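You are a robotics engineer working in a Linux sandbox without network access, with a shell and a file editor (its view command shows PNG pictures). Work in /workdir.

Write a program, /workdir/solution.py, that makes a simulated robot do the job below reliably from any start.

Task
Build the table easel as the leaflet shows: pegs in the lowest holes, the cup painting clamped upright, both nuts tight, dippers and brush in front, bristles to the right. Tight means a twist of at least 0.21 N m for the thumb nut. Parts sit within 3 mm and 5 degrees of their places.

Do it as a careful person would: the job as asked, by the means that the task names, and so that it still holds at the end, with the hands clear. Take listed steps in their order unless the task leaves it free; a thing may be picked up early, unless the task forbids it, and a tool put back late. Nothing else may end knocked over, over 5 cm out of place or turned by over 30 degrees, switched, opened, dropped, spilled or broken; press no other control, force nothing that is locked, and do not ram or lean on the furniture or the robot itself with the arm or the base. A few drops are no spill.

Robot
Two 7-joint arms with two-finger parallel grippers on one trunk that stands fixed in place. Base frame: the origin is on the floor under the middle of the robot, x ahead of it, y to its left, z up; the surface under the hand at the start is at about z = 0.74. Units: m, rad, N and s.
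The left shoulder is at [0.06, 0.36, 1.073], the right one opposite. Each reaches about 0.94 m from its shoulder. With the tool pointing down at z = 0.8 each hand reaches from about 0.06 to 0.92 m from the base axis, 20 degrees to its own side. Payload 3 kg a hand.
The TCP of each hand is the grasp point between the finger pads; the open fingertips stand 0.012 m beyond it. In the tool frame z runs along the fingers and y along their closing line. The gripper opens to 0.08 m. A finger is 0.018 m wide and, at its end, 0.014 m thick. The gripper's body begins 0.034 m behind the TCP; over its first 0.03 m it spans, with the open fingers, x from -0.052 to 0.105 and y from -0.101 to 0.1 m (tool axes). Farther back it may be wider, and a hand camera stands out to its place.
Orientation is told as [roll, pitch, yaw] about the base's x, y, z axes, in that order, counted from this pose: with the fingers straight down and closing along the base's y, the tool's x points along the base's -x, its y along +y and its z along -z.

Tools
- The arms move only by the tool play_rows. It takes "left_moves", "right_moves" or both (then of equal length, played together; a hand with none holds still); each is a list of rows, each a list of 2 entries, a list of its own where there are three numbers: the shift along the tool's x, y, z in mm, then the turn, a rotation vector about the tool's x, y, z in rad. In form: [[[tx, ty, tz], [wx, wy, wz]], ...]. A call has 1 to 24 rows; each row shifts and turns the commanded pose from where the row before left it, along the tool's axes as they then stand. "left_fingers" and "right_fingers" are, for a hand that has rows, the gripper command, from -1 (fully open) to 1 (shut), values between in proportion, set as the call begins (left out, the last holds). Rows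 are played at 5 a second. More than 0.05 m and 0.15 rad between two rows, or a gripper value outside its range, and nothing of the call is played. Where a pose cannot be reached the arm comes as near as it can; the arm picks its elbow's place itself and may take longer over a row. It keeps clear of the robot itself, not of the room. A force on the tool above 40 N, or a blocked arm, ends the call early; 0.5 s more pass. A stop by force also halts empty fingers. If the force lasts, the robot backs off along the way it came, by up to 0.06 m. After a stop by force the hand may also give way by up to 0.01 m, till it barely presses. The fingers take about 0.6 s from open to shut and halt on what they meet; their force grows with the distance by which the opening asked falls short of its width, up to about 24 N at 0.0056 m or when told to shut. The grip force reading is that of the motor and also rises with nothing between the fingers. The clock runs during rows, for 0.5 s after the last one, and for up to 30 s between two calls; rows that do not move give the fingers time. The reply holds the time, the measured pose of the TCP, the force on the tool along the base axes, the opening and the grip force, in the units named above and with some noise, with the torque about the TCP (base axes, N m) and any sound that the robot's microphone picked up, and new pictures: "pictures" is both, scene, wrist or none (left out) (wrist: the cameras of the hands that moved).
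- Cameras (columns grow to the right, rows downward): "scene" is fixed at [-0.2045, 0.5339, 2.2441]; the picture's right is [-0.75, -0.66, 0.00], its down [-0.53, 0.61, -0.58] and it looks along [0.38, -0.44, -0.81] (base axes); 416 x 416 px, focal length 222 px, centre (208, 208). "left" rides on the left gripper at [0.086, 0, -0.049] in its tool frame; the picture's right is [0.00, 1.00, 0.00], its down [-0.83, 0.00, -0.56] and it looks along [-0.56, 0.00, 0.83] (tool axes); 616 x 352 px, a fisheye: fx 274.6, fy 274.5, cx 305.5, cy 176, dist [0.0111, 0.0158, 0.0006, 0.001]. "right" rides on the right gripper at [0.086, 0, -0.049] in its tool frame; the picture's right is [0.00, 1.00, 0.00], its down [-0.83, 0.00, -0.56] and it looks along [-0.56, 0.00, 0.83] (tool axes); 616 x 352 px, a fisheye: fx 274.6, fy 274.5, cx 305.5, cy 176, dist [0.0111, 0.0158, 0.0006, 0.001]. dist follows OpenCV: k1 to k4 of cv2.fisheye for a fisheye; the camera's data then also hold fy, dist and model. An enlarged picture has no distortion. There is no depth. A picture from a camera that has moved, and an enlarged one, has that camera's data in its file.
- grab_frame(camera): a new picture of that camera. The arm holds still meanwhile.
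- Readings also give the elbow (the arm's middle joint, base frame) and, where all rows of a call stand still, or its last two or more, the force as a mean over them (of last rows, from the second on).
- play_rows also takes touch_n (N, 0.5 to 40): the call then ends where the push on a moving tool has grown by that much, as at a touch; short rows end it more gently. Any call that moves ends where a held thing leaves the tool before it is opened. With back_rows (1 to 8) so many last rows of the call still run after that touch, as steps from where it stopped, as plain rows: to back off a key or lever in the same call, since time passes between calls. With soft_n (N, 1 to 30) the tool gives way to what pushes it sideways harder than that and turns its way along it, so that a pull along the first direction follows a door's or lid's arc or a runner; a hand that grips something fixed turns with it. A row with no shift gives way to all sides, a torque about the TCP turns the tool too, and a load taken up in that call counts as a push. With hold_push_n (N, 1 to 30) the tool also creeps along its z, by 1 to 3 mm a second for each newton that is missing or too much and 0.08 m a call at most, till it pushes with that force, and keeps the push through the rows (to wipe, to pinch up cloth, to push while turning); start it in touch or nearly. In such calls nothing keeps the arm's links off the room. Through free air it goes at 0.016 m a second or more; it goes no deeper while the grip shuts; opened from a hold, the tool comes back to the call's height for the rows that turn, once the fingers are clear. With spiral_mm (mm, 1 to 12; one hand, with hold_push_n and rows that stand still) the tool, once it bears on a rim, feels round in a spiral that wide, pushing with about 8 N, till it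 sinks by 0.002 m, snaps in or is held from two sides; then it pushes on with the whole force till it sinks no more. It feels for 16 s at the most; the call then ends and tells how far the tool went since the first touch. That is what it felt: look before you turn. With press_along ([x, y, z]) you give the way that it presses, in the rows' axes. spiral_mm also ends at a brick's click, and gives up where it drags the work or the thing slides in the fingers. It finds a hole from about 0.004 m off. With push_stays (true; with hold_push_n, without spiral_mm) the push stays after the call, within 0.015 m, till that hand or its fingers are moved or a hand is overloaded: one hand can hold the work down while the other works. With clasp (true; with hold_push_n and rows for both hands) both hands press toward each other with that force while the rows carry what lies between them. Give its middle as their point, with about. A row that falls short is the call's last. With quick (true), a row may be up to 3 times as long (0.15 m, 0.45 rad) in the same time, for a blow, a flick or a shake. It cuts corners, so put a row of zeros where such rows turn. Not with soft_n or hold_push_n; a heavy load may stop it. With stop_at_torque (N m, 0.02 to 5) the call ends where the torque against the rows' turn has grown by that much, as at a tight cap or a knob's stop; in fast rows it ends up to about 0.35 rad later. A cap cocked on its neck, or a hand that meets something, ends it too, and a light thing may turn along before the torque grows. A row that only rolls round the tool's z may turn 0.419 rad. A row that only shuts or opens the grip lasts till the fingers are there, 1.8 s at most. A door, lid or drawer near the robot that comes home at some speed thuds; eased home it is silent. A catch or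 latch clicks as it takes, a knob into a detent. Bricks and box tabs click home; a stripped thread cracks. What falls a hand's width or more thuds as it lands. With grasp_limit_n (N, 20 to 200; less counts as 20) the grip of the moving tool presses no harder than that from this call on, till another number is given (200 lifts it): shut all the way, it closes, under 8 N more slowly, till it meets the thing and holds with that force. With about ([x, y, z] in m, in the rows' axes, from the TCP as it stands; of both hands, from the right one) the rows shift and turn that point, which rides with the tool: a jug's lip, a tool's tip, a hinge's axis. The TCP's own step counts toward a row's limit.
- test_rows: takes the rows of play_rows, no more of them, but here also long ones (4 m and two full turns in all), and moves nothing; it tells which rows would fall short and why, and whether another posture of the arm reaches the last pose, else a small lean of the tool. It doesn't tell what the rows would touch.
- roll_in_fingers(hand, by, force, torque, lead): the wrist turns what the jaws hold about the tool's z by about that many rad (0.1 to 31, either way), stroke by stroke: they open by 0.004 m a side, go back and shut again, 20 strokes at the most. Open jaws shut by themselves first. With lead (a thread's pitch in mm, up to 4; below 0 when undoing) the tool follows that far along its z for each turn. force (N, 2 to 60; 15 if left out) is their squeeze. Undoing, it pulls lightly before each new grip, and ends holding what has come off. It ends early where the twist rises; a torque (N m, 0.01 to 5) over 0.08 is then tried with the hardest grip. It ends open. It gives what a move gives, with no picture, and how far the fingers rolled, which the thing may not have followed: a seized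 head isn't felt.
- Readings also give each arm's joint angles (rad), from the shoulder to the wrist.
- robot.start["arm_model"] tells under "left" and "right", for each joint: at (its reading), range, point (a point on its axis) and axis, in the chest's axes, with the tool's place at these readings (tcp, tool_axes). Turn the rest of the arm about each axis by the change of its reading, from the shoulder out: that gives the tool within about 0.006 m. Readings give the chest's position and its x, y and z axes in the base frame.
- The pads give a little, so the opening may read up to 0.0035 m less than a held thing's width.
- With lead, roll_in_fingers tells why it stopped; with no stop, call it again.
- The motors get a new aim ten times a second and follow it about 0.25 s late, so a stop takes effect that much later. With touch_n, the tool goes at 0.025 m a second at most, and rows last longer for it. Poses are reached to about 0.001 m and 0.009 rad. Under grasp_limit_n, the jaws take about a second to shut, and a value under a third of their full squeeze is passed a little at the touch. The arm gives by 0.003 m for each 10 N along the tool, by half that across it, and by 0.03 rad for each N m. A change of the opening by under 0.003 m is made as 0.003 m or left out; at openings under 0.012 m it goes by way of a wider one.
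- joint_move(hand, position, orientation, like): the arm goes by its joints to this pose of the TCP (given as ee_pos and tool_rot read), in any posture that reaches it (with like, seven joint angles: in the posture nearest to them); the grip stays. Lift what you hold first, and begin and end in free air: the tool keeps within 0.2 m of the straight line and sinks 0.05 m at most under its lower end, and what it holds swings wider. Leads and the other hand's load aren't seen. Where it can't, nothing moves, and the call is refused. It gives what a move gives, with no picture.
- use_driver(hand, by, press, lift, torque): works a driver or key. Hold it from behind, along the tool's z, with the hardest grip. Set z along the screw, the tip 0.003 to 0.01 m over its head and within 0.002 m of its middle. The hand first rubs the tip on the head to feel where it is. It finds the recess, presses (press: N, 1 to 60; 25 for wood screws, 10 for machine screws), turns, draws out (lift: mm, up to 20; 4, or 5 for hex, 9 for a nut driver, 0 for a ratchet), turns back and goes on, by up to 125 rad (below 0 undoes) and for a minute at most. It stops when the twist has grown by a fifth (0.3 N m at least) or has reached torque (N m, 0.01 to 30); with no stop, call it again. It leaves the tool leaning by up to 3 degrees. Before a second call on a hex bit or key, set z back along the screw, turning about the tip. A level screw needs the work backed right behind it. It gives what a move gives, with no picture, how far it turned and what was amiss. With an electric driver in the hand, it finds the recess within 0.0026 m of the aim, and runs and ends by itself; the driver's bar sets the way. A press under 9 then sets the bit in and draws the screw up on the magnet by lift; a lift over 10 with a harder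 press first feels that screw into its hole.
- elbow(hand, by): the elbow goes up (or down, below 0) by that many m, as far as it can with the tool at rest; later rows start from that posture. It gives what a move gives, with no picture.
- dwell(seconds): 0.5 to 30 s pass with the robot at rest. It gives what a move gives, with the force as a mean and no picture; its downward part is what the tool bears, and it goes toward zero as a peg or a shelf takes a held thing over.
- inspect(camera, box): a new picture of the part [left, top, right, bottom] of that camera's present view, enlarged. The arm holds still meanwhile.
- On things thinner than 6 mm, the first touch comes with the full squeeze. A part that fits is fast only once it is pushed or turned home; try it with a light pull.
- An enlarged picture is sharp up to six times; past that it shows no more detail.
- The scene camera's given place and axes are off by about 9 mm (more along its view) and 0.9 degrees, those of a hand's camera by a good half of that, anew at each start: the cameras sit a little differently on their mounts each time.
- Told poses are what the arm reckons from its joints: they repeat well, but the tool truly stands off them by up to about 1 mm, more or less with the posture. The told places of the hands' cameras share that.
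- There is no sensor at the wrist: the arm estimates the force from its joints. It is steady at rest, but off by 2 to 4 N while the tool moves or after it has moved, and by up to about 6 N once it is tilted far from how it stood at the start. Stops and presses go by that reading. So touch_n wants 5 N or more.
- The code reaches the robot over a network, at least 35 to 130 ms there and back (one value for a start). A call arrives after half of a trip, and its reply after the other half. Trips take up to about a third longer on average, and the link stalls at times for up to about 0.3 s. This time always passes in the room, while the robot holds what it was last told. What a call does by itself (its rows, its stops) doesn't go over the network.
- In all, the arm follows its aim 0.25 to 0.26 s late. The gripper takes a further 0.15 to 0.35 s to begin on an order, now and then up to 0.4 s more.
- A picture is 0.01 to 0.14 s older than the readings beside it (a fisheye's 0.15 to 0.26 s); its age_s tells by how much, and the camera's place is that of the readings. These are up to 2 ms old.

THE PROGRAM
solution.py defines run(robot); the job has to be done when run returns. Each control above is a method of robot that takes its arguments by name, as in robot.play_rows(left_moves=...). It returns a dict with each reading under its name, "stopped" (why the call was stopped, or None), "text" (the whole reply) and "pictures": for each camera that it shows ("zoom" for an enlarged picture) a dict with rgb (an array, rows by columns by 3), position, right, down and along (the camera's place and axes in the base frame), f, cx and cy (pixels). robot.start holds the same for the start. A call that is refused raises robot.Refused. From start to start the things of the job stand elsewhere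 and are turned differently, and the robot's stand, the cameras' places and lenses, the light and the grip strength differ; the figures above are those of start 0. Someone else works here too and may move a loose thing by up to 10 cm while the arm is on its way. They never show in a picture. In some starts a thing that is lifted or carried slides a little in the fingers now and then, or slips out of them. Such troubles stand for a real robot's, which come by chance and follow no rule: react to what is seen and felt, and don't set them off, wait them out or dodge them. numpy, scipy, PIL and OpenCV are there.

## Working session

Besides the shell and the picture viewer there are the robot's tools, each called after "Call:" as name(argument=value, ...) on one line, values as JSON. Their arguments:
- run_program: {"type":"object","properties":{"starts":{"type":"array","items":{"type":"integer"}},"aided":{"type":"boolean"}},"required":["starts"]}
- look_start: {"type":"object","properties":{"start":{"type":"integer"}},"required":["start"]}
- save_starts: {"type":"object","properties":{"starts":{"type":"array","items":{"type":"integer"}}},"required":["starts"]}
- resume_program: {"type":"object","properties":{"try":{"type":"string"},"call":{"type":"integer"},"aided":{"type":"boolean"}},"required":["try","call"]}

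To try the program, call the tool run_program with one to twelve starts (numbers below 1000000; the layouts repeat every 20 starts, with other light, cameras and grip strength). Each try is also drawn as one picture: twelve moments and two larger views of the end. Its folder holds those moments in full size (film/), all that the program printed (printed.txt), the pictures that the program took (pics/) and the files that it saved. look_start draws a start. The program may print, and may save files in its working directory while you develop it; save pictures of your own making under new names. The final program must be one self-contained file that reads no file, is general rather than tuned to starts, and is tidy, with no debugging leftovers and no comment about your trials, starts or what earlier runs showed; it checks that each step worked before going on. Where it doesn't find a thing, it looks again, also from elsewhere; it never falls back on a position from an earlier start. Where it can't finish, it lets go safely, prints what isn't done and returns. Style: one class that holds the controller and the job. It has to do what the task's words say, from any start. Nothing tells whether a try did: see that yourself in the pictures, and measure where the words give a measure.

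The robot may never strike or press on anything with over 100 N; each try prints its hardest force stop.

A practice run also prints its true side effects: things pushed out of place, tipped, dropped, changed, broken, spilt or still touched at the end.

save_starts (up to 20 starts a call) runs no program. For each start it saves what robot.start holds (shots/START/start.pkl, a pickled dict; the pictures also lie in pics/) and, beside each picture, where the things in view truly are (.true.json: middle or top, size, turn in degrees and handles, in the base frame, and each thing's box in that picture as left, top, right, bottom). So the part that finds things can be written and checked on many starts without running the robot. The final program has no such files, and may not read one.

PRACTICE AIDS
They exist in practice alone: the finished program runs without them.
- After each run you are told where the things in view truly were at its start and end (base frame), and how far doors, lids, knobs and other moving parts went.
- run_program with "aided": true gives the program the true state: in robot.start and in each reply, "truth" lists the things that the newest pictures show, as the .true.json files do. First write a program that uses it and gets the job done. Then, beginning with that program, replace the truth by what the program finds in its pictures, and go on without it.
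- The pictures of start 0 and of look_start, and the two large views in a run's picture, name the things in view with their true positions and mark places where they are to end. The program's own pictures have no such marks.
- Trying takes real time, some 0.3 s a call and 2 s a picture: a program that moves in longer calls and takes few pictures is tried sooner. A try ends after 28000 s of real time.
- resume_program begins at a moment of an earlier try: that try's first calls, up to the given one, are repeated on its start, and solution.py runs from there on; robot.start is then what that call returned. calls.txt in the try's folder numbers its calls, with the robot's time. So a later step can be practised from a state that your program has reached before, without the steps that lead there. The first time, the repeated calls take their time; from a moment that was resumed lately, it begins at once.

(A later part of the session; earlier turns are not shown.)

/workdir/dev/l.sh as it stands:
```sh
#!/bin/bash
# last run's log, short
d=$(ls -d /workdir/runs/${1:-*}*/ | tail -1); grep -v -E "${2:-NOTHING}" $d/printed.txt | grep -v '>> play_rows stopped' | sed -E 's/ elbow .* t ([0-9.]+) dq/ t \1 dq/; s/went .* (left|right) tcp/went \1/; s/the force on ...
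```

```bash
cd /workdir; dev/l.sh 036 'went|obs foot' 170 | head -n 90; python3 dev/v.py 036 'range(68,68+len(glob.glob("runs/036*/v*.pkl")))' 5 380
```

```text
[365] TAKE right dipper right 0.5 [ 720.73 -379.95  781.7 ] [ -0. -20. -30.] opening 46
[367]    fingers right 80.0 80.0 0.0 F [-1.3 -0.2  0.2]
[368]    fit v68 DIPPER score 0.74 n 226 change [-0.41 -2.03  0.38 -0.17 -0.08 -0.  ]
[368]    obs right dipper [ 721.24 -382.27  752.06] [ -0.1   -0.05 -30.  ]
[369]    play right {'right_fingers': -0.1499999999999999} to [ 710.87 -376.17  809.94] err [ 0.03 -0.03 -0.34] [ 0.11  0.98 -0.09] F [-0.4  2.   1.8] w 46.0
[370]    play right {'touch_n': 7} to [ 719.76 -381.35  781.76] err [-0.36 -0.45  0.14] [ 0.11  0.98 -0.09] F [-0.6  1.3  2. ] w 46.0
[371]    fingers right 0 35.2 22.8 F [-0.6  1.3  1.4]
[372]    play right {} to [ 719.76 -381.35  801.76] err [-0.46 -0.25 -0.56] [ 0.11  0.98 -0.09] F [ 0.   0.3 -0.3] w 35.2
[372] PUT right dipper
[376]    play right {} to [671.75 -51.31 811.03] err [ 0.05  0.01 -0.23] [-3.41 -2.18 -2.86] F [-1.7  1.5  1.1] w 35.2
[377]    fit v69 DIPPER score 0.69 n 134 change [ 0.11 -0.53  1.03  0.23 -0.87 -0.04]
[377]    fit v69 FOOT score 0.78 n 181 change [ 0.36  0.16 -0.05  0.1   0.02  0.1 ]
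[377]    obs right dipper [673.95 -50.37 781.83] [ 0.12 -1.13 29.17]
[377]    gap [1.2  0.66 0.56] off [ 0.08 -0.57 22.8 ]
[379]    fit v70 DIPPER score 0.68 n 111 change [-1.93 -0.4  -1.32 -0.3   0.12  0.05]
[379]    fit v70 FOOT score 0.81 n 232 change [-0.89 -0.65 -2.74  0.16  0.43 -0.37]
[379]    obs right dipper [673.32 -50.64 782.18] [ 0.13 -1.17 29.16]
[379]    gap [0.29 0.3  0.28] off [-1.01 -0.48 23.33]
[380]    play right {} to [672.87 -50.05 807.39] err [-0.37 -0.45 -0.09] [ 0.71 -2.56 -5.69] F [-0.2  2.5  1.2] w 35.2
[381]    slide right {} by [ 0.29  0.47 -3.91] left [-0.21 -0.43  0.09] F [-1.   1.   0.9] w 35.2
[382]    slide right {'touch_n': 6} by [-0.2  -0.42 -8.91] left [0.7  0.68 0.09] F [ 0.5 -0.1  1.2] w 35.2
[383]    STOP stopped in row 8 (right hand): touch
[383]    slide right {'touch_n': 7.0} by [  0.75   0.63 -11.01] left [ 0.55 -1.07 -5.11] F [-1.7  2.   2. ] w 35.2
[384]    fingers right 46 46.199999999999996 0.0 F [-1.2  2.2  1.7]
[385]    slide right {} by [ 0.44 -0.93 36.09] left [0.04 0.27 0.69] F [-0.1  1.4  0.8] w 46.2
[385]    gap [2.41 2.33 2.35] off [-0.  0.  0.]
[387]    fingers right 80.0 80.0 0.1 F [0.  1.9 1.2]
[388]    fit v71 DIPPER score 0.80 n 169 change [ 0.74  1.06 -0.01 -0.29 -0.46  0.  ]
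[388]    fit v71 FOOT score 0.85 n 246 change [-0.03  0.44  0.7  -0.05 -0.49  0.22]
[388]    obs right dipper [673.91 -49.02 758.92] [-0.33 -0.73 28.93]
[388]   off seat [ 0.22  0.74  0.12 -0.21 -0.35  0.  ]
[388] === STATE right dipper robot time 695.3 real 44
[388] TAKE left dipper right 1.5 [ 721.42 -320.13  781.7 ] [  0. -20. -15.] opening 46
[390]    fit v72 DIPPER score 0.79 n 226 change [-0.99 -1.56  0.45 -0.01 -0.01  0.  ]
[390]    obs left dipper [ 722.25 -321.76  752.05] [  0.02  -0.01 -15.  ]
[391]    play right {'right_fingers': -0.1499999999999999} to [ 710.67 -318.67  809.94] err [-0.17  0.77  0.06] [-2.72  4.02  0.31] F [-0.7 -0.4  1.1] w 46.0
[392]    play right {'touch_n': 7} to [ 720.59 -321.32  781.75] err [-0.69  0.82  0.65] [-3.05  4.    2.2 ] F [-1.3  2.3  1.9] w 46.0
[393]    fingers right 0 34.8 23.0 F [-1.2  2.2  1.7]
[394]    play right {} to [ 720.59 -321.32  801.75] err [-0.39  0.82  0.15] [-2.72  5.02  0.32] F [-0.8  1.  -0.8] w 34.8
[394] PUT left dipper
[397]    play right {} to [632.73  18.9  810.95] err [ 0.37 -1.   -0.15] [-0.58  7.79  0.62] F [-0.3  0.8  1.9] w 34.8
[398]    fit v73 DIPPER score 0.71 n 142 change [ 0.02 -0.84  0.54 -0.15 -0.83  0.03]
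[398]    fit v73 FOOT score 0.83 n 123 change [ 0.29  0.09 -0.61 -0.01  0.49  0.  ]
[398]    obs left dipper [635.78  18.9  781.21] [-0.12 -0.87 28.93]
[398]    gap [1.15 0.71 0.55] off [-0.72 -1.93 22.63]
[400]    fit v74 DIPPER score 0.68 n 112 change [-1.33 -0.54  0.3  -0.44  1.18  0.07]
[400]    fit v74 FOOT score 0.82 n 186 change [-0.97 -0.68 -0.46  0.12  0.44 -0.2 ]
[400]    obs left dipper [635.31  18.56 781.1 ] [-0.15 -0.66 28.95]
[400]    gap [0.31 0.27 0.24] off [-1.36 -1.88 22.5 ]
[401]    play right {} to [633.47  20.26 808.02] err [-0.27 -0.96 -0.72] [6.58 2.98 3.88] F [-0.5  1.4  0.3] w 34.8
[402]    slide right {} by [ 0.29  1.15 -3.28] left [-0.41  0.45  0.02] F [-2.3 -0.7  1.5] w 34.8
[403]    slide right {'touch_n': 6} by [-0.36  0.47 -8.98] left [ 0.34 -0.53 -0.88] F [-0.3  1.3  1.7] w 34.8
[404]    STOP stopped in row 10 (right hand): touch
[404]    slide right {'touch_n': 7.0} by [  0.41  -0.52 -11.97] left [ 0.11 -0.62 -4.97] F [-0.7  0.6  1.9] w 34.8
[405]    fingers right 46 45.699999999999996 0.2 F [-0.8  0.5  1.6]
[406]    slide right {} by [-0.02 -0.68 36.22] left [-0.02  0.62  0.02] F [-0.7  0.7  0.4] w 45.7
[406]    gap [2.41 2.34 2.35] off [ 0.  0. -0.]
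[410]    fit v75 DIPPER score 0.79 n 171 change [-1.12 -0.75  0.73 -0.    0.56  0.  ]
[410]    fit v75 FOOT score 0.91 n 327 change [-1.5  -1.87  0.45 -0.18  0.34 -0.04]
[410]    obs left dipper [635.31  20.16 759.16] [-0.03  0.37 28.83]
[410]   off seat [-0.25 -0.13  0.17  0.08  0.44  0.  ]
[410] === STATE left dipper robot time 726.5 real 87
[410] TAKE brush right 16.4 [ 640.19 -285.2   774.89] [-24.     0.    89.73] opening 19
[412]    fingers right 80.0 79.8 0.0 F [-0.2  2.1  1.6]
[413]    fit v76 BRUSH score 0.76 n 167 change [ 0.52  3.76 -2.92  1.9   0.01  0.92]
[413]    obs brush [ 642.75 -278.05  768.14] [ 1.23 -0.01  0.33]
[414]    play right {'right_fingers': 0.525} to [ 627.73 -283.86  801.82] err [ 0.07  0.06 -0.52] [ 5.07 -0.87  1.5 ] F [0.1 2.1 1. ] w 19.0
[415]    play right {'touch_n': 7} to [ 639.93 -283.2   774.42] err [-0.03  0.1   0.78] [ 5.1  -0.47  2.42] F [-1.3  2.9  3.1] w 19.0
[416]    fingers right 0 7.7 22.8 F [-2.6  2.   0.8]
[417]    play right {} to [ 639.93 -283.2   794.42] err [0.27 0.1  0.18] [ 5.07 -0.87  1.5 ] F [-0.6  1.3 -0.6] w 7.7
[417] PUT brush
[420]    play right {} to [621.91 -38.19 813.4 ] err [ 0.99 -0.51  0.5 ] [-1.18 -6.06  1.5 ] F [-1.2  3.2  0.4] w 7.7
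[420]    gap [2.38 2.51 3.17] off [ 0.62 -0.88 15.52]
[423]    fit v77 BRUSH score 0.82 n 130 change [-2.86 -1.55  0.82 -1.54 -0.07 -0.03]
[423]    fit v77 FOOT score 0.79 n 198 change [-1.96 -1.59  0.44 -0.17  0.13 -0.04]
[423]    obs brush [622.54 -32.87 807.7 ] [-0.96 -0.01 28.52]
[423]    gap [0.77 1.55 0.61] off [ 0.46  0.16 16.15]
[426]    fit v78 BRUSH score 0.71 n 101 change [-0.35 -2.37 -2.66 -0.21  0.   -0.47]
[426]    fit v78 FOOT score 0.81 n 170 change [-0.4  -0.28 -1.75 -0.    0.12 -0.15]
[426]    obs brush [622.84 -33.27 807.53] [-0.87 -0.01 28.24]
[426]    gap [0.54 0.75 0.45] off [ 0.64 -0.42 16.06]
[429]    fit v79 BRUSH score 0.65 n 114 change [-0.14 -1.81 -0.47 -0.04  0.02 -0.11]
[429]    fit v79 FOOT score 0.88 n 159 change [-0.57 -0.44 -0.91  0.06  0.22 -0.12]
[429]    obs brush [623.17 -33.94 807.65] [-0.9  -0.02 28.18]
[429]    gap [0.4  0.58 0.41] off [ 0.74 -1.08 16.24]
[430]    play right {} to [621.72 -38.29 810.4 ] err [ 0.68 -0.11  0.1 ] [ 2.4  -1.74  2.02] F [0.  2.2 0.7] w 7.7
[431]    slide right {} by [-0.66  0.1  -4.05] left [-0.56  0.4   0.05] F [-1.8  2.5  1.7] w 7.7
[432]    slide right {'touch_n': 6} by [-0.54  0.39 -8.95] left [-0.44  0.49 -0.05] F [0.6 1.8 1.8] w 7.7
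[433]    STOP stopped in row 6 (right hand): touch
[433]    slide right {'touch_n': 7.0} by [-0.44  0.48 -4.15] left [ 0.26 -0.42 -3.55] F [0.6 1.3 2.1] w 7.7
```

View /tmp/a.png

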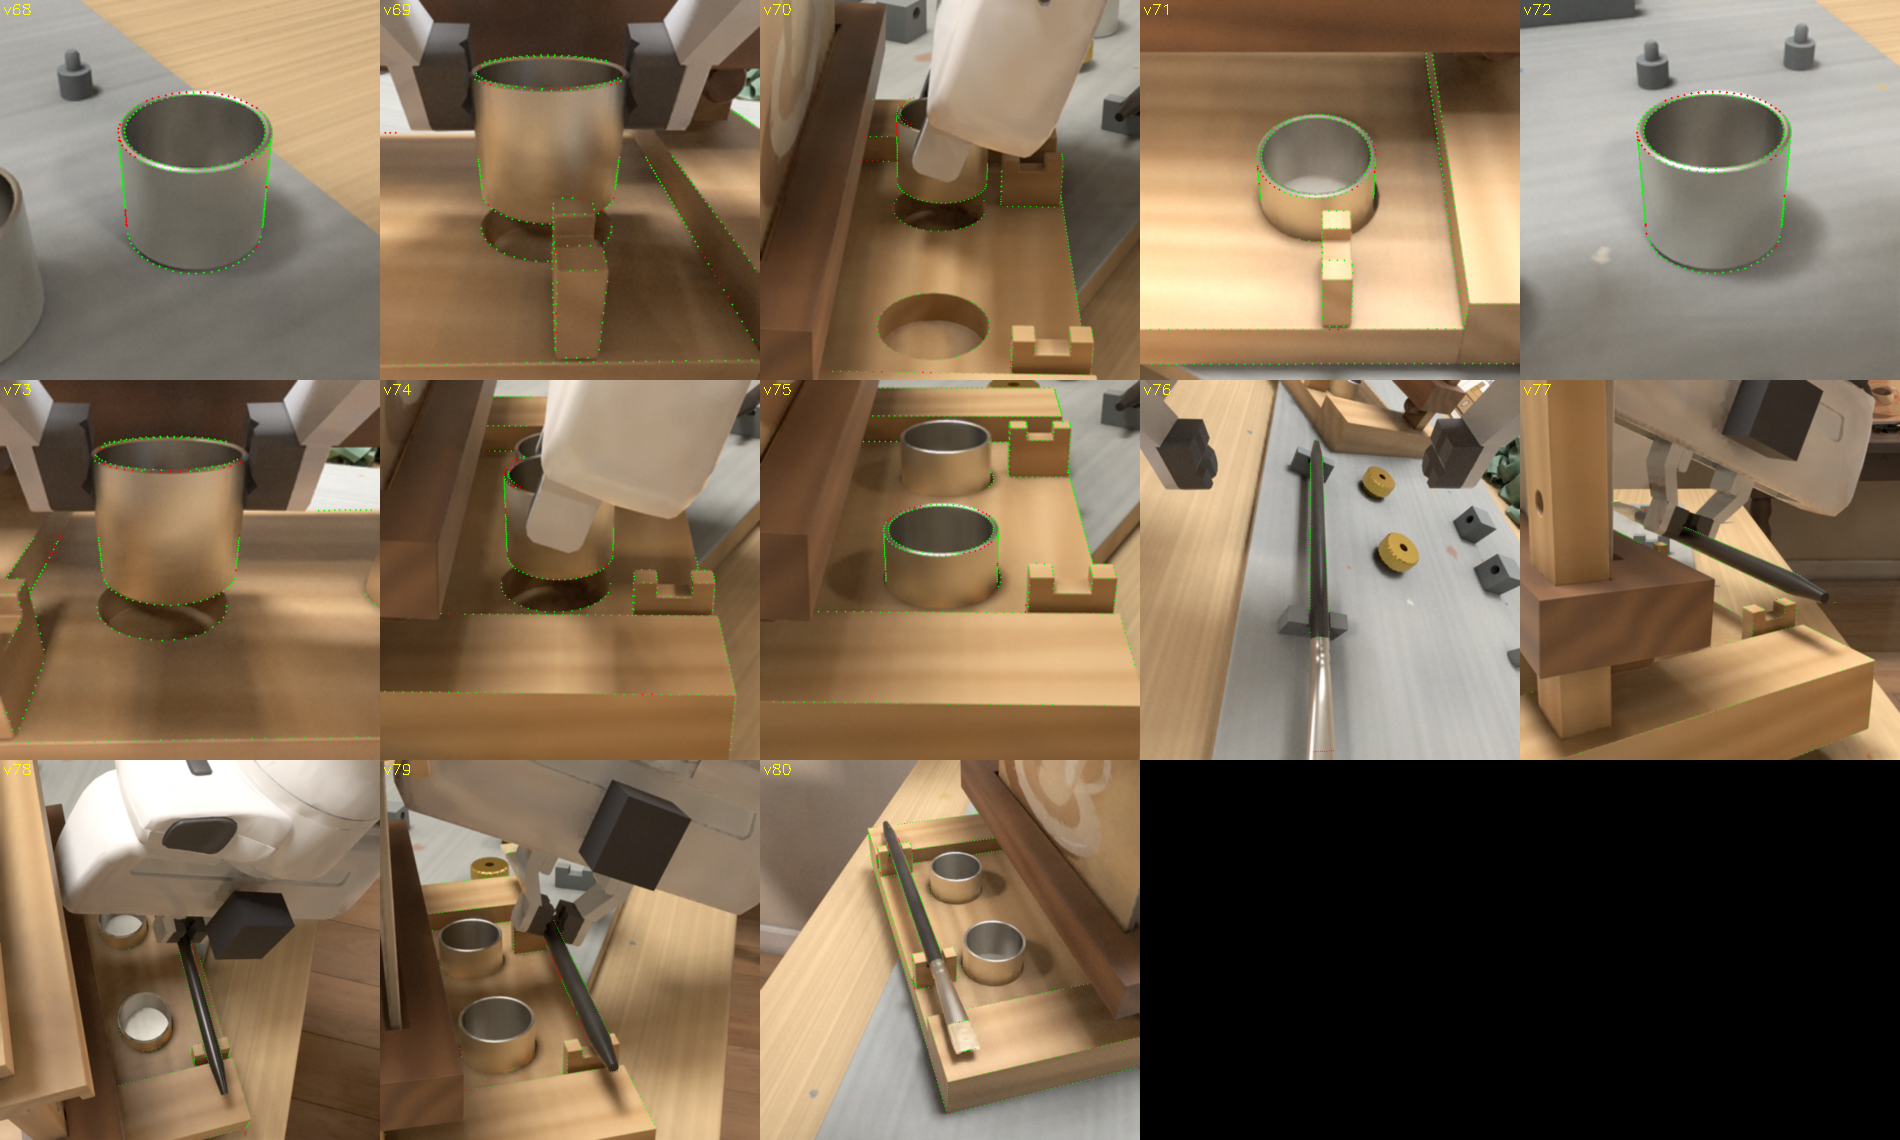

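```bash
cd /workdir; ls; wc -l src/*.py dev/*.py; cat dev/build.sh; cat src/50_builder.py
```

```text
dev
pics
runs
shots
solution.py
src
start0
   176 src/10_geometry.py
    83 src/20_parts.py
   129 src/30_vision.py
    46 src/31_search.py
   134 src/35_arm.py
    91 src/37_kinds.py
   430 src/50_builder.py
    83 src/60_plan.py
   179 src/62_handle.py
    16 dev/e1.py
    30 dev/e2.py
    16 dev/e3.py
    25 dev/e4.py
    23 dev/e5.py
     2 dev/ed.py
    52 dev/fake.py
    17 dev/hand.py
   113 dev/meas.py
    35 dev/off.py
    18 dev/rect.py
    18 dev/sheet.py
    99 dev/tail.py
    24 dev/v.py
     4 dev/x.py
    61 dev/xlib.py
  1904 total
#!/bin/bash
# build.sh            -> clean final file;  build.sh X.py -> with dev tail and X.py
cd /workdir
python3 - "$@" <<'P'
import glob,sys
parts={f:open(f).read() for f in sorted(glob.glob('src/*.py'))}
more=''.join(v for f,v in parts.items() if f.startswith('src/6'))
s=''.join(v for f,v in parts.items() if not f.startswith('src/6')).replace('#MORE#\n',more)
import re
s=re.sub(r'\n+(# -{60,} )',r'\n\n\n\1',s)
if len(sys.argv)>1: s+=open('dev/tail.py').read()+open('dev/'+sys.argv[1]).read()
open('solution.py','w').write(s); compile(s,'solution.py','exec')
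P


# ---------------------------------------------------------------- the job

MAT_HEIGHT, TABLE_HEIGHT = 752.0, 740.0
HOVER = 55.0
NUT_TORQUE = 0.29
CAMERA_DOUBT, MODEL_DOUBT = spread(0.8, 0.2), spread(0.1, 0.05)
STILL = [[0, 0, 0], [0, 0, 0]]


def settled(pose):
    """The pose of a part, put right down on the mat or the table if it nearly lies so."""
    for height in (MAT_HEIGHT, TABLE_HEIGHT):
        if abs(pose[2, 3] - height) < 3 and angle(pose[:3, 2], Z) < 2.5:
            return levelled(pose, height)
    return pose


class EaselBuilder:
    """Finds the kit with the hand cameras and builds the easel in the leaflet's order.
    Whatever goes wrong in a step is raised as RuntimeError, and the step is tried afresh."""

    def __init__(self, robot):
        self.robot = robot
        self.readings = dict(robot.start)
        self.arms = {hand: self.describe_arm(hand) for hand in HANDS}
        self.parts = {item.name: Record(**vars(item), pose=None, base=None, done=False) for item in LEAFLET}
        self.tray = self.site = None

    def describe_arm(self, hand):
        model, picture = self.readings['arm_model'][hand], self.readings['pictures'][hand]
        sense = -np.sign(np.dot(model['axis'][6], model['tool_axes'][2]))
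        points = 1000 * np.add(model['point'], self.readings['chest position'])
        shoulder = points[1]
        return Record(points=points, axes=unit(np.array(model['axis'])), joints=np.array(model['at']), sense=sense,
                      first=self.told(hand), shoulder=shoulder, middle=sense * np.degrees(np.mean(model['range'][6])),
                      lens=inverse(self.told(hand)) @ self.told_camera(picture), picture=picture,
                      park=frame(shoulder * (1, 1.12, 1) + (350, 0, 50)) @ DOWN,
                      aim=self.told(hand), lens_error=np.eye(4), tilt=np.eye(3), held=None, grip=None)

    # ------------------------------------------------------------ readings and plain moves

    def call(self, control, **arguments):
        try:
            reply = getattr(self.robot, control)(**arguments)
        except self.robot.Refused as refusal:
            raise RuntimeError(f'{control} was refused: {refusal}') from refusal
        self.readings.update(reply)
        return reply

    def told(self, hand):
        turn = Rotation.from_euler('xyz', self.readings[f'{hand}_tool_rot']).as_matrix()
        return frame(1000 * np.array(self.readings[f'{hand}_ee_pos']), turn) @ DOWN

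    @staticmethod
    def told_camera(picture):
        axes = Rotation.from_matrix(np.c_[picture['right'], picture['down'], picture['along']])
        return frame(1000 * np.array(picture['position']), axes.as_matrix())

    def tool(self, hand):
        told = self.told(hand)
        return frame(told[:3, 3], self.arms[hand].tilt @ told[:3, :3])

    def opening(self, hand):
        return 1000 * self.readings[f'{hand}_width']

    def force(self, hand):
        return np.array(self.readings[f'{hand}_contact_force'])

    def play(self, hand, legs, **options):
        """Moves through legs of (pose, longest step); tells why it was stopped, or None."""
        arm = self.arms[hand]
        legs = [(frame(pose[:3, 3], arm.tilt.T @ pose[:3, :3]), stride) for pose, stride in legs]
        rows = rows_through(arm.aim, legs)
        for first in range(0, len(rows), 24):
            stopped = self.call('play_rows', **{f'{hand}_moves': rows[first:first + 24]}, **options)['stopped']
            if stopped:
                arm.aim = self.told(hand)
                return stopped
        arm.aim = legs[-1][0]
        return None

    def move(self, hand, poses, stride=45.0, **options):
        """A move on which nothing should be met."""
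        self.arrive(hand, poses[-1], self.play(hand, [(pose, stride) for pose in (*poses, poses[-1])], **options))

    def slide(self, hand, legs, **options):
        """Like play, but by legs of (shift from where the tool truly stands, longest step)."""
        arm = self.arms[hand]
        start = frame(arm.aim[:3, 3], arm.tilt @ arm.aim[:3, :3])
        return self.play(hand, [(moved(start, by), stride) for by, stride in legs], **options)

    def arrive(self, hand, goal, stopped):
        short = np.linalg.norm((self.tool(hand) - goal)[:3, 3])
        if stopped or short > 1.5:
            self.arms[hand].aim = self.told(hand)
        if stopped or short > 6:
            raise RuntimeError(f'the {hand} hand did not get there ({stopped or "it fell short"})')

    @staticmethod
    def fingers(hand, opening):
        return {f'{hand}_fingers': float(np.clip(1 - 2 * opening / OPEN, -1, 1))}

    def set_fingers(self, hand, opening):
        self.call('play_rows', **{f'{hand}_moves': [STILL]}, **self.fingers(hand, opening))

    # ------------------------------------------------------------ where things are

    def base_pose(self, base):
        return np.eye(4) if base is None else self.tool(base) if base in HANDS else self.place(base)

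    def place(self, name):
        return self.base_pose(self.parts[name].base) @ self.parts[name].pose

    def set_place(self, name, pose, base):
        """base: the hand or the part that it moves with, or None."""
        self.parts[name].base, self.parts[name].pose = base, inverse(self.base_pose(base)) @ pose

    def bodies(self, without=()):
        """Pose and blocks of the tray and of every part whose place is known."""
        known = [(self.place(name), part.kind.model.blocks) for name, part in self.parts.items()
                 if part.pose is not None and name not in without]
        return known + ([] if self.tray is None else [(self.tray, TRAY.blocks)])

    def hand_bodies(self, hand):
        tool = self.tool(hand)
        return [(tool, HAND_BLOCKS), (tool, finger_blocks(self.opening(hand))), (tool @ CAMERA_MOUNT, 1.3 * CAMERA_BLOCKS)]

    def obstacles(self, without=()):
        room = (shift(900, -300, MAT_HEIGHT) if self.tray is None else self.tray, ROOM_BLOCKS)
        return np.vstack([solids(*body)[0] for body in [room, *self.bodies(without)]])

    def arm_room(self, hand, tool=None, margin=20):
        """The room that an arm takes with its tool at a pose; if none is given, once it has made way."""
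        arm = self.arms[hand]
        tools = (tool if tool is not None else self.tool(hand) if arm.held else arm.park)[None]
        return np.vstack([arm_solids(arm, tools, margin)[0], solids(tools, finger_blocks(self.opening(hand)), margin / 2)[0]])

    def surroundings(self, hand, name):
        """What a hand has to keep clear of while it works on a part."""
        return np.vstack([self.obstacles([name]), self.arm_room(OTHER[hand])])

    # ------------------------------------------------------------ finding a way

    def free_room(self, hand, tools, fixed):
        """The least gap of the arm, its fingers and its load at each of the tool poses."""
        arm = self.arms[hand]
        moving = [arm_solids(arm, tools), solids(tools, finger_blocks(self.opening(hand) if arm.held else OPEN))]
        if arm.held:
            part = self.parts[arm.held]
            moving.append(solids(tools @ part.pose, part.kind.model.blocks))
        return clearance(np.hstack(moving), fixed)

    def ways(self, hand, goal):
        """Poses to pass, and chains of their numbers from the tool (0) to the goal (1), the shortest first.
        A chain's first and last legs are straight, the others go by the joints."""
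        arm, poses, chains = self.arms[hand], [self.tool(hand), goal], [(0, 0, 1, 1)]
        for height in range(820, 1400, 50):
            first = len(poses)
            poses += [moved(pose, max(height - pose[2, 3], 0) * Z + pull * unit((arm.shoulder - pose[:3, 3]) * (1, 1, 0)))
                      for pose in (poses[0], goal) for pull in (0, 70, 160)]
            poses.append(moved(arm.park, (height - arm.park[2, 3]) * Z))
            for up, down in itertools.product((0, first, first + 1, first + 2), (1, first + 3, first + 4, first + 5)):
                chains += [(0, up, down, 1), (0, up, first + 6, down, 1)]
        poses = np.array(poses)
        return poses, sorted(set(chains), key=lambda chain: 25 * len(set(chain)) + np.linalg.norm(
            np.diff(poses[list(chain), :3, 3], axis=0), axis=1).sum())

    def route(self, hand, goal):
        """The poses and joint angles of the shortest free chain to the goal, or None."""
        arm, other = self.arms[hand], OTHER[hand]
        fixed = np.vstack([self.obstacles([arm.held]), self.arm_room(other, self.tool(other))])
        poses, chains = self.ways(hand, goal)
        joints, room = joints_for(arm, poses), self.free_room(hand, poses, fixed)
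        most_strain = max(1.05, strain(arm, poses[:2]).max() + 0.05)
        usable = (strain(arm, poses) < most_strain) & ((room > 10) | (np.arange(len(poses)) < 2))

        @functools.cache
        def spare(start, end, straight):
            """The least room on a leg; near the ends of the way it need be no more than there."""
            if straight:
                tools = glide(poses[start], poses[end], 12)
            else:
                tools = forward(arm, glide(joints[start], joints[end], 0.03))[0]
                if tools[:, 2, 3].min() < min(poses[[start, end], 2, 3]) - 30:
                    return 0.0
            if strain(arm, tools).max() > most_strain:
                return 0.0
            from_ends = np.linalg.norm(tools[:, None, :3, 3] - poses[:2, :3, 3], axis=2)
            gaps = self.free_room(hand, tools, fixed)
            return np.where(gaps < (room[:2] - 1 + from_ends / 8).min(1), gaps, np.maximum(gaps, 25)).min()

        for wanted, chain in itertools.product((25, 10), chains):
            if usable[list(chain)].all() and all(spare(*leg, k in (0, len(chain) - 2)) >= wanted
                                                 for k, leg in enumerate(zip(chain, chain[1:])) if leg[0] != leg[1]):
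                return poses[list(chain)], joints[list(chain)]
        return None

    def follow(self, hand, poses, joints):
        arm = self.arms[hand]
        if not np.allclose(poses[0], poses[1]):
            self.move(hand, [poses[1]], 30)
        for pose, angles in zip(poses[2:-1], joints[2:-1]):
            turn = Rotation.from_matrix(arm.tilt.T @ (pose @ DOWN)[:3, :3]).as_euler('xyz')
            reply = self.call('joint_move', hand=hand, position=list(pose[:3, 3] / 1000), orientation=list(turn),
                              like=list(angles))
            arm.aim = self.told(hand)
            self.arrive(hand, pose, reply['stopped'])
        if not np.allclose(poses[-2], poses[-1]):
            self.move(hand, [poses[-1]], 30)

    def travel(self, hand, goal):
        """Goes to a pose through free air; the other hand makes way if it has to."""
        other = OTHER[hand]
        near = self.free_room(hand, goal[None], self.arm_room(other, self.tool(other)))[0] < 10
        way = None if near and not self.arms[other].held else self.route(hand, goal)
        if way is None and not self.arms[other].held and not self.parked(other):
            aside = self.route(other, self.arms[other].park)
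            if aside:
                self.follow(other, *aside)
            way = self.route(hand, goal)
        if way is None:
            raise RuntimeError(f'no free way for the {hand} hand')
        self.follow(hand, *way)
        if not self.arms[hand].held and self.opening(hand) < OPEN - 4:
            self.set_fingers(hand, OPEN)

    def parked(self, hand):
        return np.linalg.norm((self.tool(hand) - self.arms[hand].park)[:3, 3]) < 20

    # ------------------------------------------------------------ looking

    def view_of(self, hand, picture):
        arm, tool = self.arms[hand], self.tool(hand)
        mount = inverse(self.told(hand)) @ self.told_camera(picture)
        image = cv2.GaussianBlur(np.sqrt(np.asarray(picture['rgb'], np.float32) / 255), (0, 0), 0.7)
        return Record(by=hand, image=image, camera=tool @ mount @ arm.lens_error, f=picture['f'], dist=picture.get('dist'),
                      centre=np.array([picture['cx'], picture['cy']]) - 0.5, grain=0.015,
                      hand=(tool, finger_blocks(self.opening(hand)) + [[-2], [2]]),
                      other=self.hand_bodies(OTHER[hand]))

    def snap(self, hand, points=None):
        """A picture; given points, one that is enlarged round them."""
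        if points is not None:
            whole = self.view_of(hand, self.arms[hand].picture)
            lens = self.tool(hand) @ self.arms[hand].lens @ self.arms[hand].lens_error
            pixels, size = project(whole, carry(inverse(lens), points)), np.array(whole.image.shape[1::-1])
            low, high = np.clip([pixels.min(0), pixels.max(0)], 0, size)
            half = np.minimum(np.maximum((high - low) / 2 + 8, 50), size / 2)
            if half.max() < 220:
                middle = np.clip((low + high) / 2, half, size - half)
                reply = self.call('inspect', camera=hand, box=[int(edge) for edge in (*(middle - half), *(middle + half))])
                return coarser(self.view_of(hand, reply['pictures']['zoom']), points.mean(0))
        return self.view_of(hand, self.call('grab_frame', camera=hand)['pictures'][hand])

    def sees(self, hand, points):
        arm = self.arms[hand]
        whole = self.view_of(hand, arm.picture)
        return in_picture(whole, project(whole, carry(inverse(self.tool(hand) @ arm.lens), points))).all()

    def viewpoints(self, hand, points, distances, elevations, without=(), room=20):
        """Reachable, free tool poses whose camera is aimed at the points, and the share of them that each sees."""
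        arm, middle = self.arms[hand], points.mean(0)
        tools = np.array([frame(middle) @ spin(Z, yaw) @ spin(Y, elevation) @ frame(turn=np.c_[Y, Z, X])
                          @ shift(z=-distance) @ inverse(arm.lens)
                          for yaw, elevation, distance in itertools.product(range(0, 360, 15), elevations, distances)])
        tools = tools[strain(arm, tools) < 0.8]
        tools = tools[self.free_room(hand, tools, self.surroundings(hand, arm.held)) >= room]
        screens = self.bodies(without)
        if self.arms[OTHER[hand]].held:
            screens += self.hand_bodies(OTHER[hand])
        eyes = np.repeat((tools @ arm.lens)[:, :3, 3], len(points), 0)
        targets = np.tile(points, (len(tools), 1))
        blocked = np.any([hidden(carry(inverse(pose), targets), carry(inverse(pose), eyes), blocks)
                          for pose, blocks in screens], 0)
        return tools, 1 - blocked.reshape(len(tools), len(points)).mean(1)

    def look(self, points, distances, elevations, without=(), margin=0.0, doubt=9 * np.eye(3), unlike=()):
        """Takes a free hand to where its camera sees the points well, and so that least of the doubt about them is left."""
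        middle, choices = points.mean(0), []
        for hand in (hand for hand in HANDS if not self.arms[hand].held):
            arm = self.arms[hand]
            tools, seen = self.viewpoints(hand, points, distances, elevations, without)
            eyes = (tools @ arm.lens)[:, :3, 3]
            cost = (10 * (1 - seen) + 4 * np.log(np.trace(left_after(doubt, eyes, middle), axis1=1, axis2=2))
                    + strain(arm, tools) + np.abs(twist(arm, tools) - twist(arm, self.tool(hand)[None])) / 120
                    + np.linalg.norm((tools - self.tool(hand))[:, :3, 3], axis=1) / 400)
            for view in unlike:
                cost += 8 * (unit(middle - eyes) @ unit(middle - view.camera[:3, 3]) > 0.95)
            choices += zip(cost, itertools.repeat(hand), tools)
        for _, hand, tool in sorted(choices, key=lambda choice: choice[0])[:16:3]:
            with contextlib.suppress(RuntimeError):
                self.travel(hand, tool)
                return self.snap(hand, around(points, margin))
        raise RuntimeError('there is no place to look from')

    def extent(self, name, margin=0.0):
        return carry(self.place(name), corners(self.parts[name].kind.model.bounds + [[-margin], [margin]]))

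    def observe(self, names, doubt, view):
        """Corrects the places of parts from a view, which is allowed a small error of its own.
        doubt: their joint covariance. Gives the parts that were seen and the doubt that is left."""
        places, seen = [self.place(name) for name in names], set()
        information = np.linalg.inv(block_diag(doubt, CAMERA_DOUBT))
        evidence = np.zeros(len(information))
        for i, (name, place) in enumerate(zip(names, places)):
            own = slice(6 * i, 6 * i + 6)
            found = fit(self.parts[name].kind.model, place, [view], doubt[own, own] + spread(1.2, 0.4),
                        view.other + self.bodies([name]))
            if found.score < 0.55:
                continue
            seen.add(name)
            camera = inverse(place) @ view.camera
            size = np.linalg.norm(found.points.std(0))
            depth = np.r_[(0.003 + 0.25 / size) * (camera[:3, 3] - found.points.mean(0)), 0, 0, 0]
            blur = np.linalg.inv(9 * np.eye(6) + found.information @ (np.outer(depth, depth) + MODEL_DOUBT))
            link = np.zeros((6, len(information)))
            link[:, own], link[:, -6:] = np.eye(6), adjoint(camera)
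            information += link.T @ blur @ found.information @ link
            evidence += link.T @ blur @ found.evidence
        doubt = np.linalg.inv(information)
        for name, place, change in zip(names, places, (doubt @ evidence).reshape(-1, 6)):
            self.set_place(name, place @ nudge(change), self.parts[name].base)
        return seen, doubt[:-6, :-6]

    def detect(self, model, rests, yaws, view, centre, reach, doubt, cover=()):
        """The best fit of a model anywhere within reach of centre."""
        guesses = [guess for rest in rests for guess in search(model, rest, yaws, view, centre, reach)]
        return sorted((fit(model, guess, [view], doubt, cover) for guess in guesses), key=lambda found: -found.score)

    # ------------------------------------------------------------ getting to know the place

    def calibrate(self, hand):
        """Finds how the camera sits on the hand, and the hand's tilt, from views of the foot."""
        arm, sights = self.arms[hand], []
        tools, _ = self.viewpoints(hand, self.extent('foot'), (290,), (35, 50, 65, 80), ['foot'], room=40)
        chosen = [int(np.argmin(np.linalg.norm(tools - self.tool(hand), axis=(1, 2))))]
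        while len(chosen) < 6:
            apart = np.linalg.norm(tools[:, None, :3, :3] - tools[chosen, :3, :3], axis=(2, 3))
            chosen.append(int(np.argmax(apart.min(1))))
        tools = tools[chosen]
        order = np.argsort(twist(arm, tools) * np.sign(arm.middle))
        for tool in tools[order[::-1]]:
            self.travel(hand, tool)
            view = self.snap(hand, self.extent('foot', 15))
            found = fit(FOOT, self.place('foot'), [view], spread(10, 1.5), view.other)
            if found.score > 0.62:
                sights.append((self.told(hand), inverse(view.camera) @ found.pose))
        if len(sights) < 5:
            raise RuntimeError(f'the {hand} camera did not see the foot often enough')
        rough = levelled(self.place('foot'), MAT_HEIGHT)
        usual = np.r_[sizes(6, 0.8), sizes((30, 30, 1.5), (0.05, 0.05, 5)), np.full(3, 0.007)]

        def misfit(errors):
            tilt = Rotation.from_rotvec(errors[12:]).as_matrix()
            return np.hstack([as_six(inverse(rough @ nudge(errors[6:12])) @ frame(told[:3, 3], tilt @ told[:3, :3])
                                     @ arm.lens @ nudge(errors[:6]) @ sight) / sizes(0.3, 0.08)
                              for told, sight in sights] + [errors / usual])

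        solution = least_squares(misfit, np.zeros(15), x_scale=usual, loss='soft_l1', f_scale=2)
        if np.abs(solution.fun[:-15]).max() > 8:
            raise RuntimeError(f'the views of the {hand} camera disagree')
        arm.lens_error, arm.tilt = nudge(solution.x[:6]), Rotation.from_rotvec(solution.x[12:]).as_matrix()
        self.set_place('foot', rough @ nudge(solution.x[6:12]), None)
        return solution

    def find_tray(self, views):
        best = max((found for view in views for found in
                    self.detect(TRAY, [shift(z=MAT_HEIGHT)], range(-15, 16), view, np.array([870.0, -280, 0]),
                                (130, 220), spread(8, 1.5))), key=lambda found: found.score)
        if best.score < 0.55:
            raise RuntimeError('the mat was not found')
        self.set_tray(best.pose)

    def set_tray(self, pose):
        self.tray = levelled(pose, MAT_HEIGHT)
        for name, part in self.parts.items():
            if part.holder is not None:
                self.set_place(name, self.tray @ part.holder, None)

    def find_loose(self, name, view, centre, reach):
        """Searches a view for a part that lies on the mat, on the table or across the mat's edge."""
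        part = self.parts[name]
        yaws = range(0, 360 // len(part.kind.alike), 3) if len(part.kind.alike) < 3 else [0]
        model, finds = part.kind.model, []
        fixed = np.vstack([solids(*body)[0] for body in self.bodies([name])[:-1]])
        doubt = spread((5, 5, 3), (8, 3, 2)) if len(yaws) > 1 else spread((2, 2, 1.5), 1)
        tipped = [shift(z=MAT_HEIGHT - 2) @ spin(Y, tip) for tip in (-20, -10, 10, 20) if len(yaws) > 1]
        for rests in ([shift(z=MAT_HEIGHT)], [shift(z=TABLE_HEIGHT), *tipped]):
            more = self.detect(model, rests, yaws, view, centre, reach, doubt, view.other)
            if len(part.kind.alike) == 1:
                more += [fit(model, found.pose @ spin(Z, 180), [view], doubt, view.other) for found in more[:2]]
            finds += [found for found in more
                      if found.score > 0.5 and clearance(solids(found.pose, model.blocks), fixed)[0] > -9]
            if any(found.score > 0.75 for found in finds):
                break
        if not finds:
            raise RuntimeError(f'the {name} was not found')
        self.set_place(name, settled(max(finds, key=lambda found: found.score).pose), None)

    def seek(self, name):
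        """Looks round the place where a part was last known to be."""
        model = self.parts[name].kind.model
        centre = np.r_[self.place(name)[:2, 3], MAT_HEIGHT]
        radius = 120 + np.abs(model.bounds[:, :2]).max()
        area = centre + corners(box(-radius, radius, -radius, radius, 0, 0))
        view = self.look(area, (380,), (65, 75), self.parts)
        self.find_loose(name, view, centre, 130)

    def survey(self):
        first = {hand: self.view_of(hand, self.readings['pictures'][hand]) for hand in HANDS}
        self.find_tray([first['right']])
        self.find_loose('foot', first['left'], carry(self.tray, (-150, 280, 0)), (200, 260))
        for hand in ('right', 'left'):
            self.calibrate(hand)
        small = self.look(carry(self.tray, corners(box(-285, 35, -130, 150, 0, 0))), (380,), (55, 65), self.parts)
        self.find_tray([small])
        view = self.snap(small.by, carry(self.tray, corners(box(-230, -110, -130, 150, 0, 30))))
        for name in ('right nut', 'left nut', 'right dipper', 'left dipper'):
            self.find_loose(name, view, carry(self.tray, (*self.parts[name].loose, 0)), 110)
        view = self.look(carry(self.tray, corners(box(-360, -40, 430, 800, 0, 0))), (380,), (65, 75), self.parts)
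        for name in ('ledge', 'clamp', 'rail'):
            self.find_loose(name, view, carry(self.tray, (*self.parts[name].loose, 0)), 160)
        self.set_tray(fit(TRAY, self.tray, [small, view], spread((2, 2, 0.5), (0.05, 0.05, 0.5))).pose)
#MORE#


def run(robot):
    EaselBuilder(robot).run()
```

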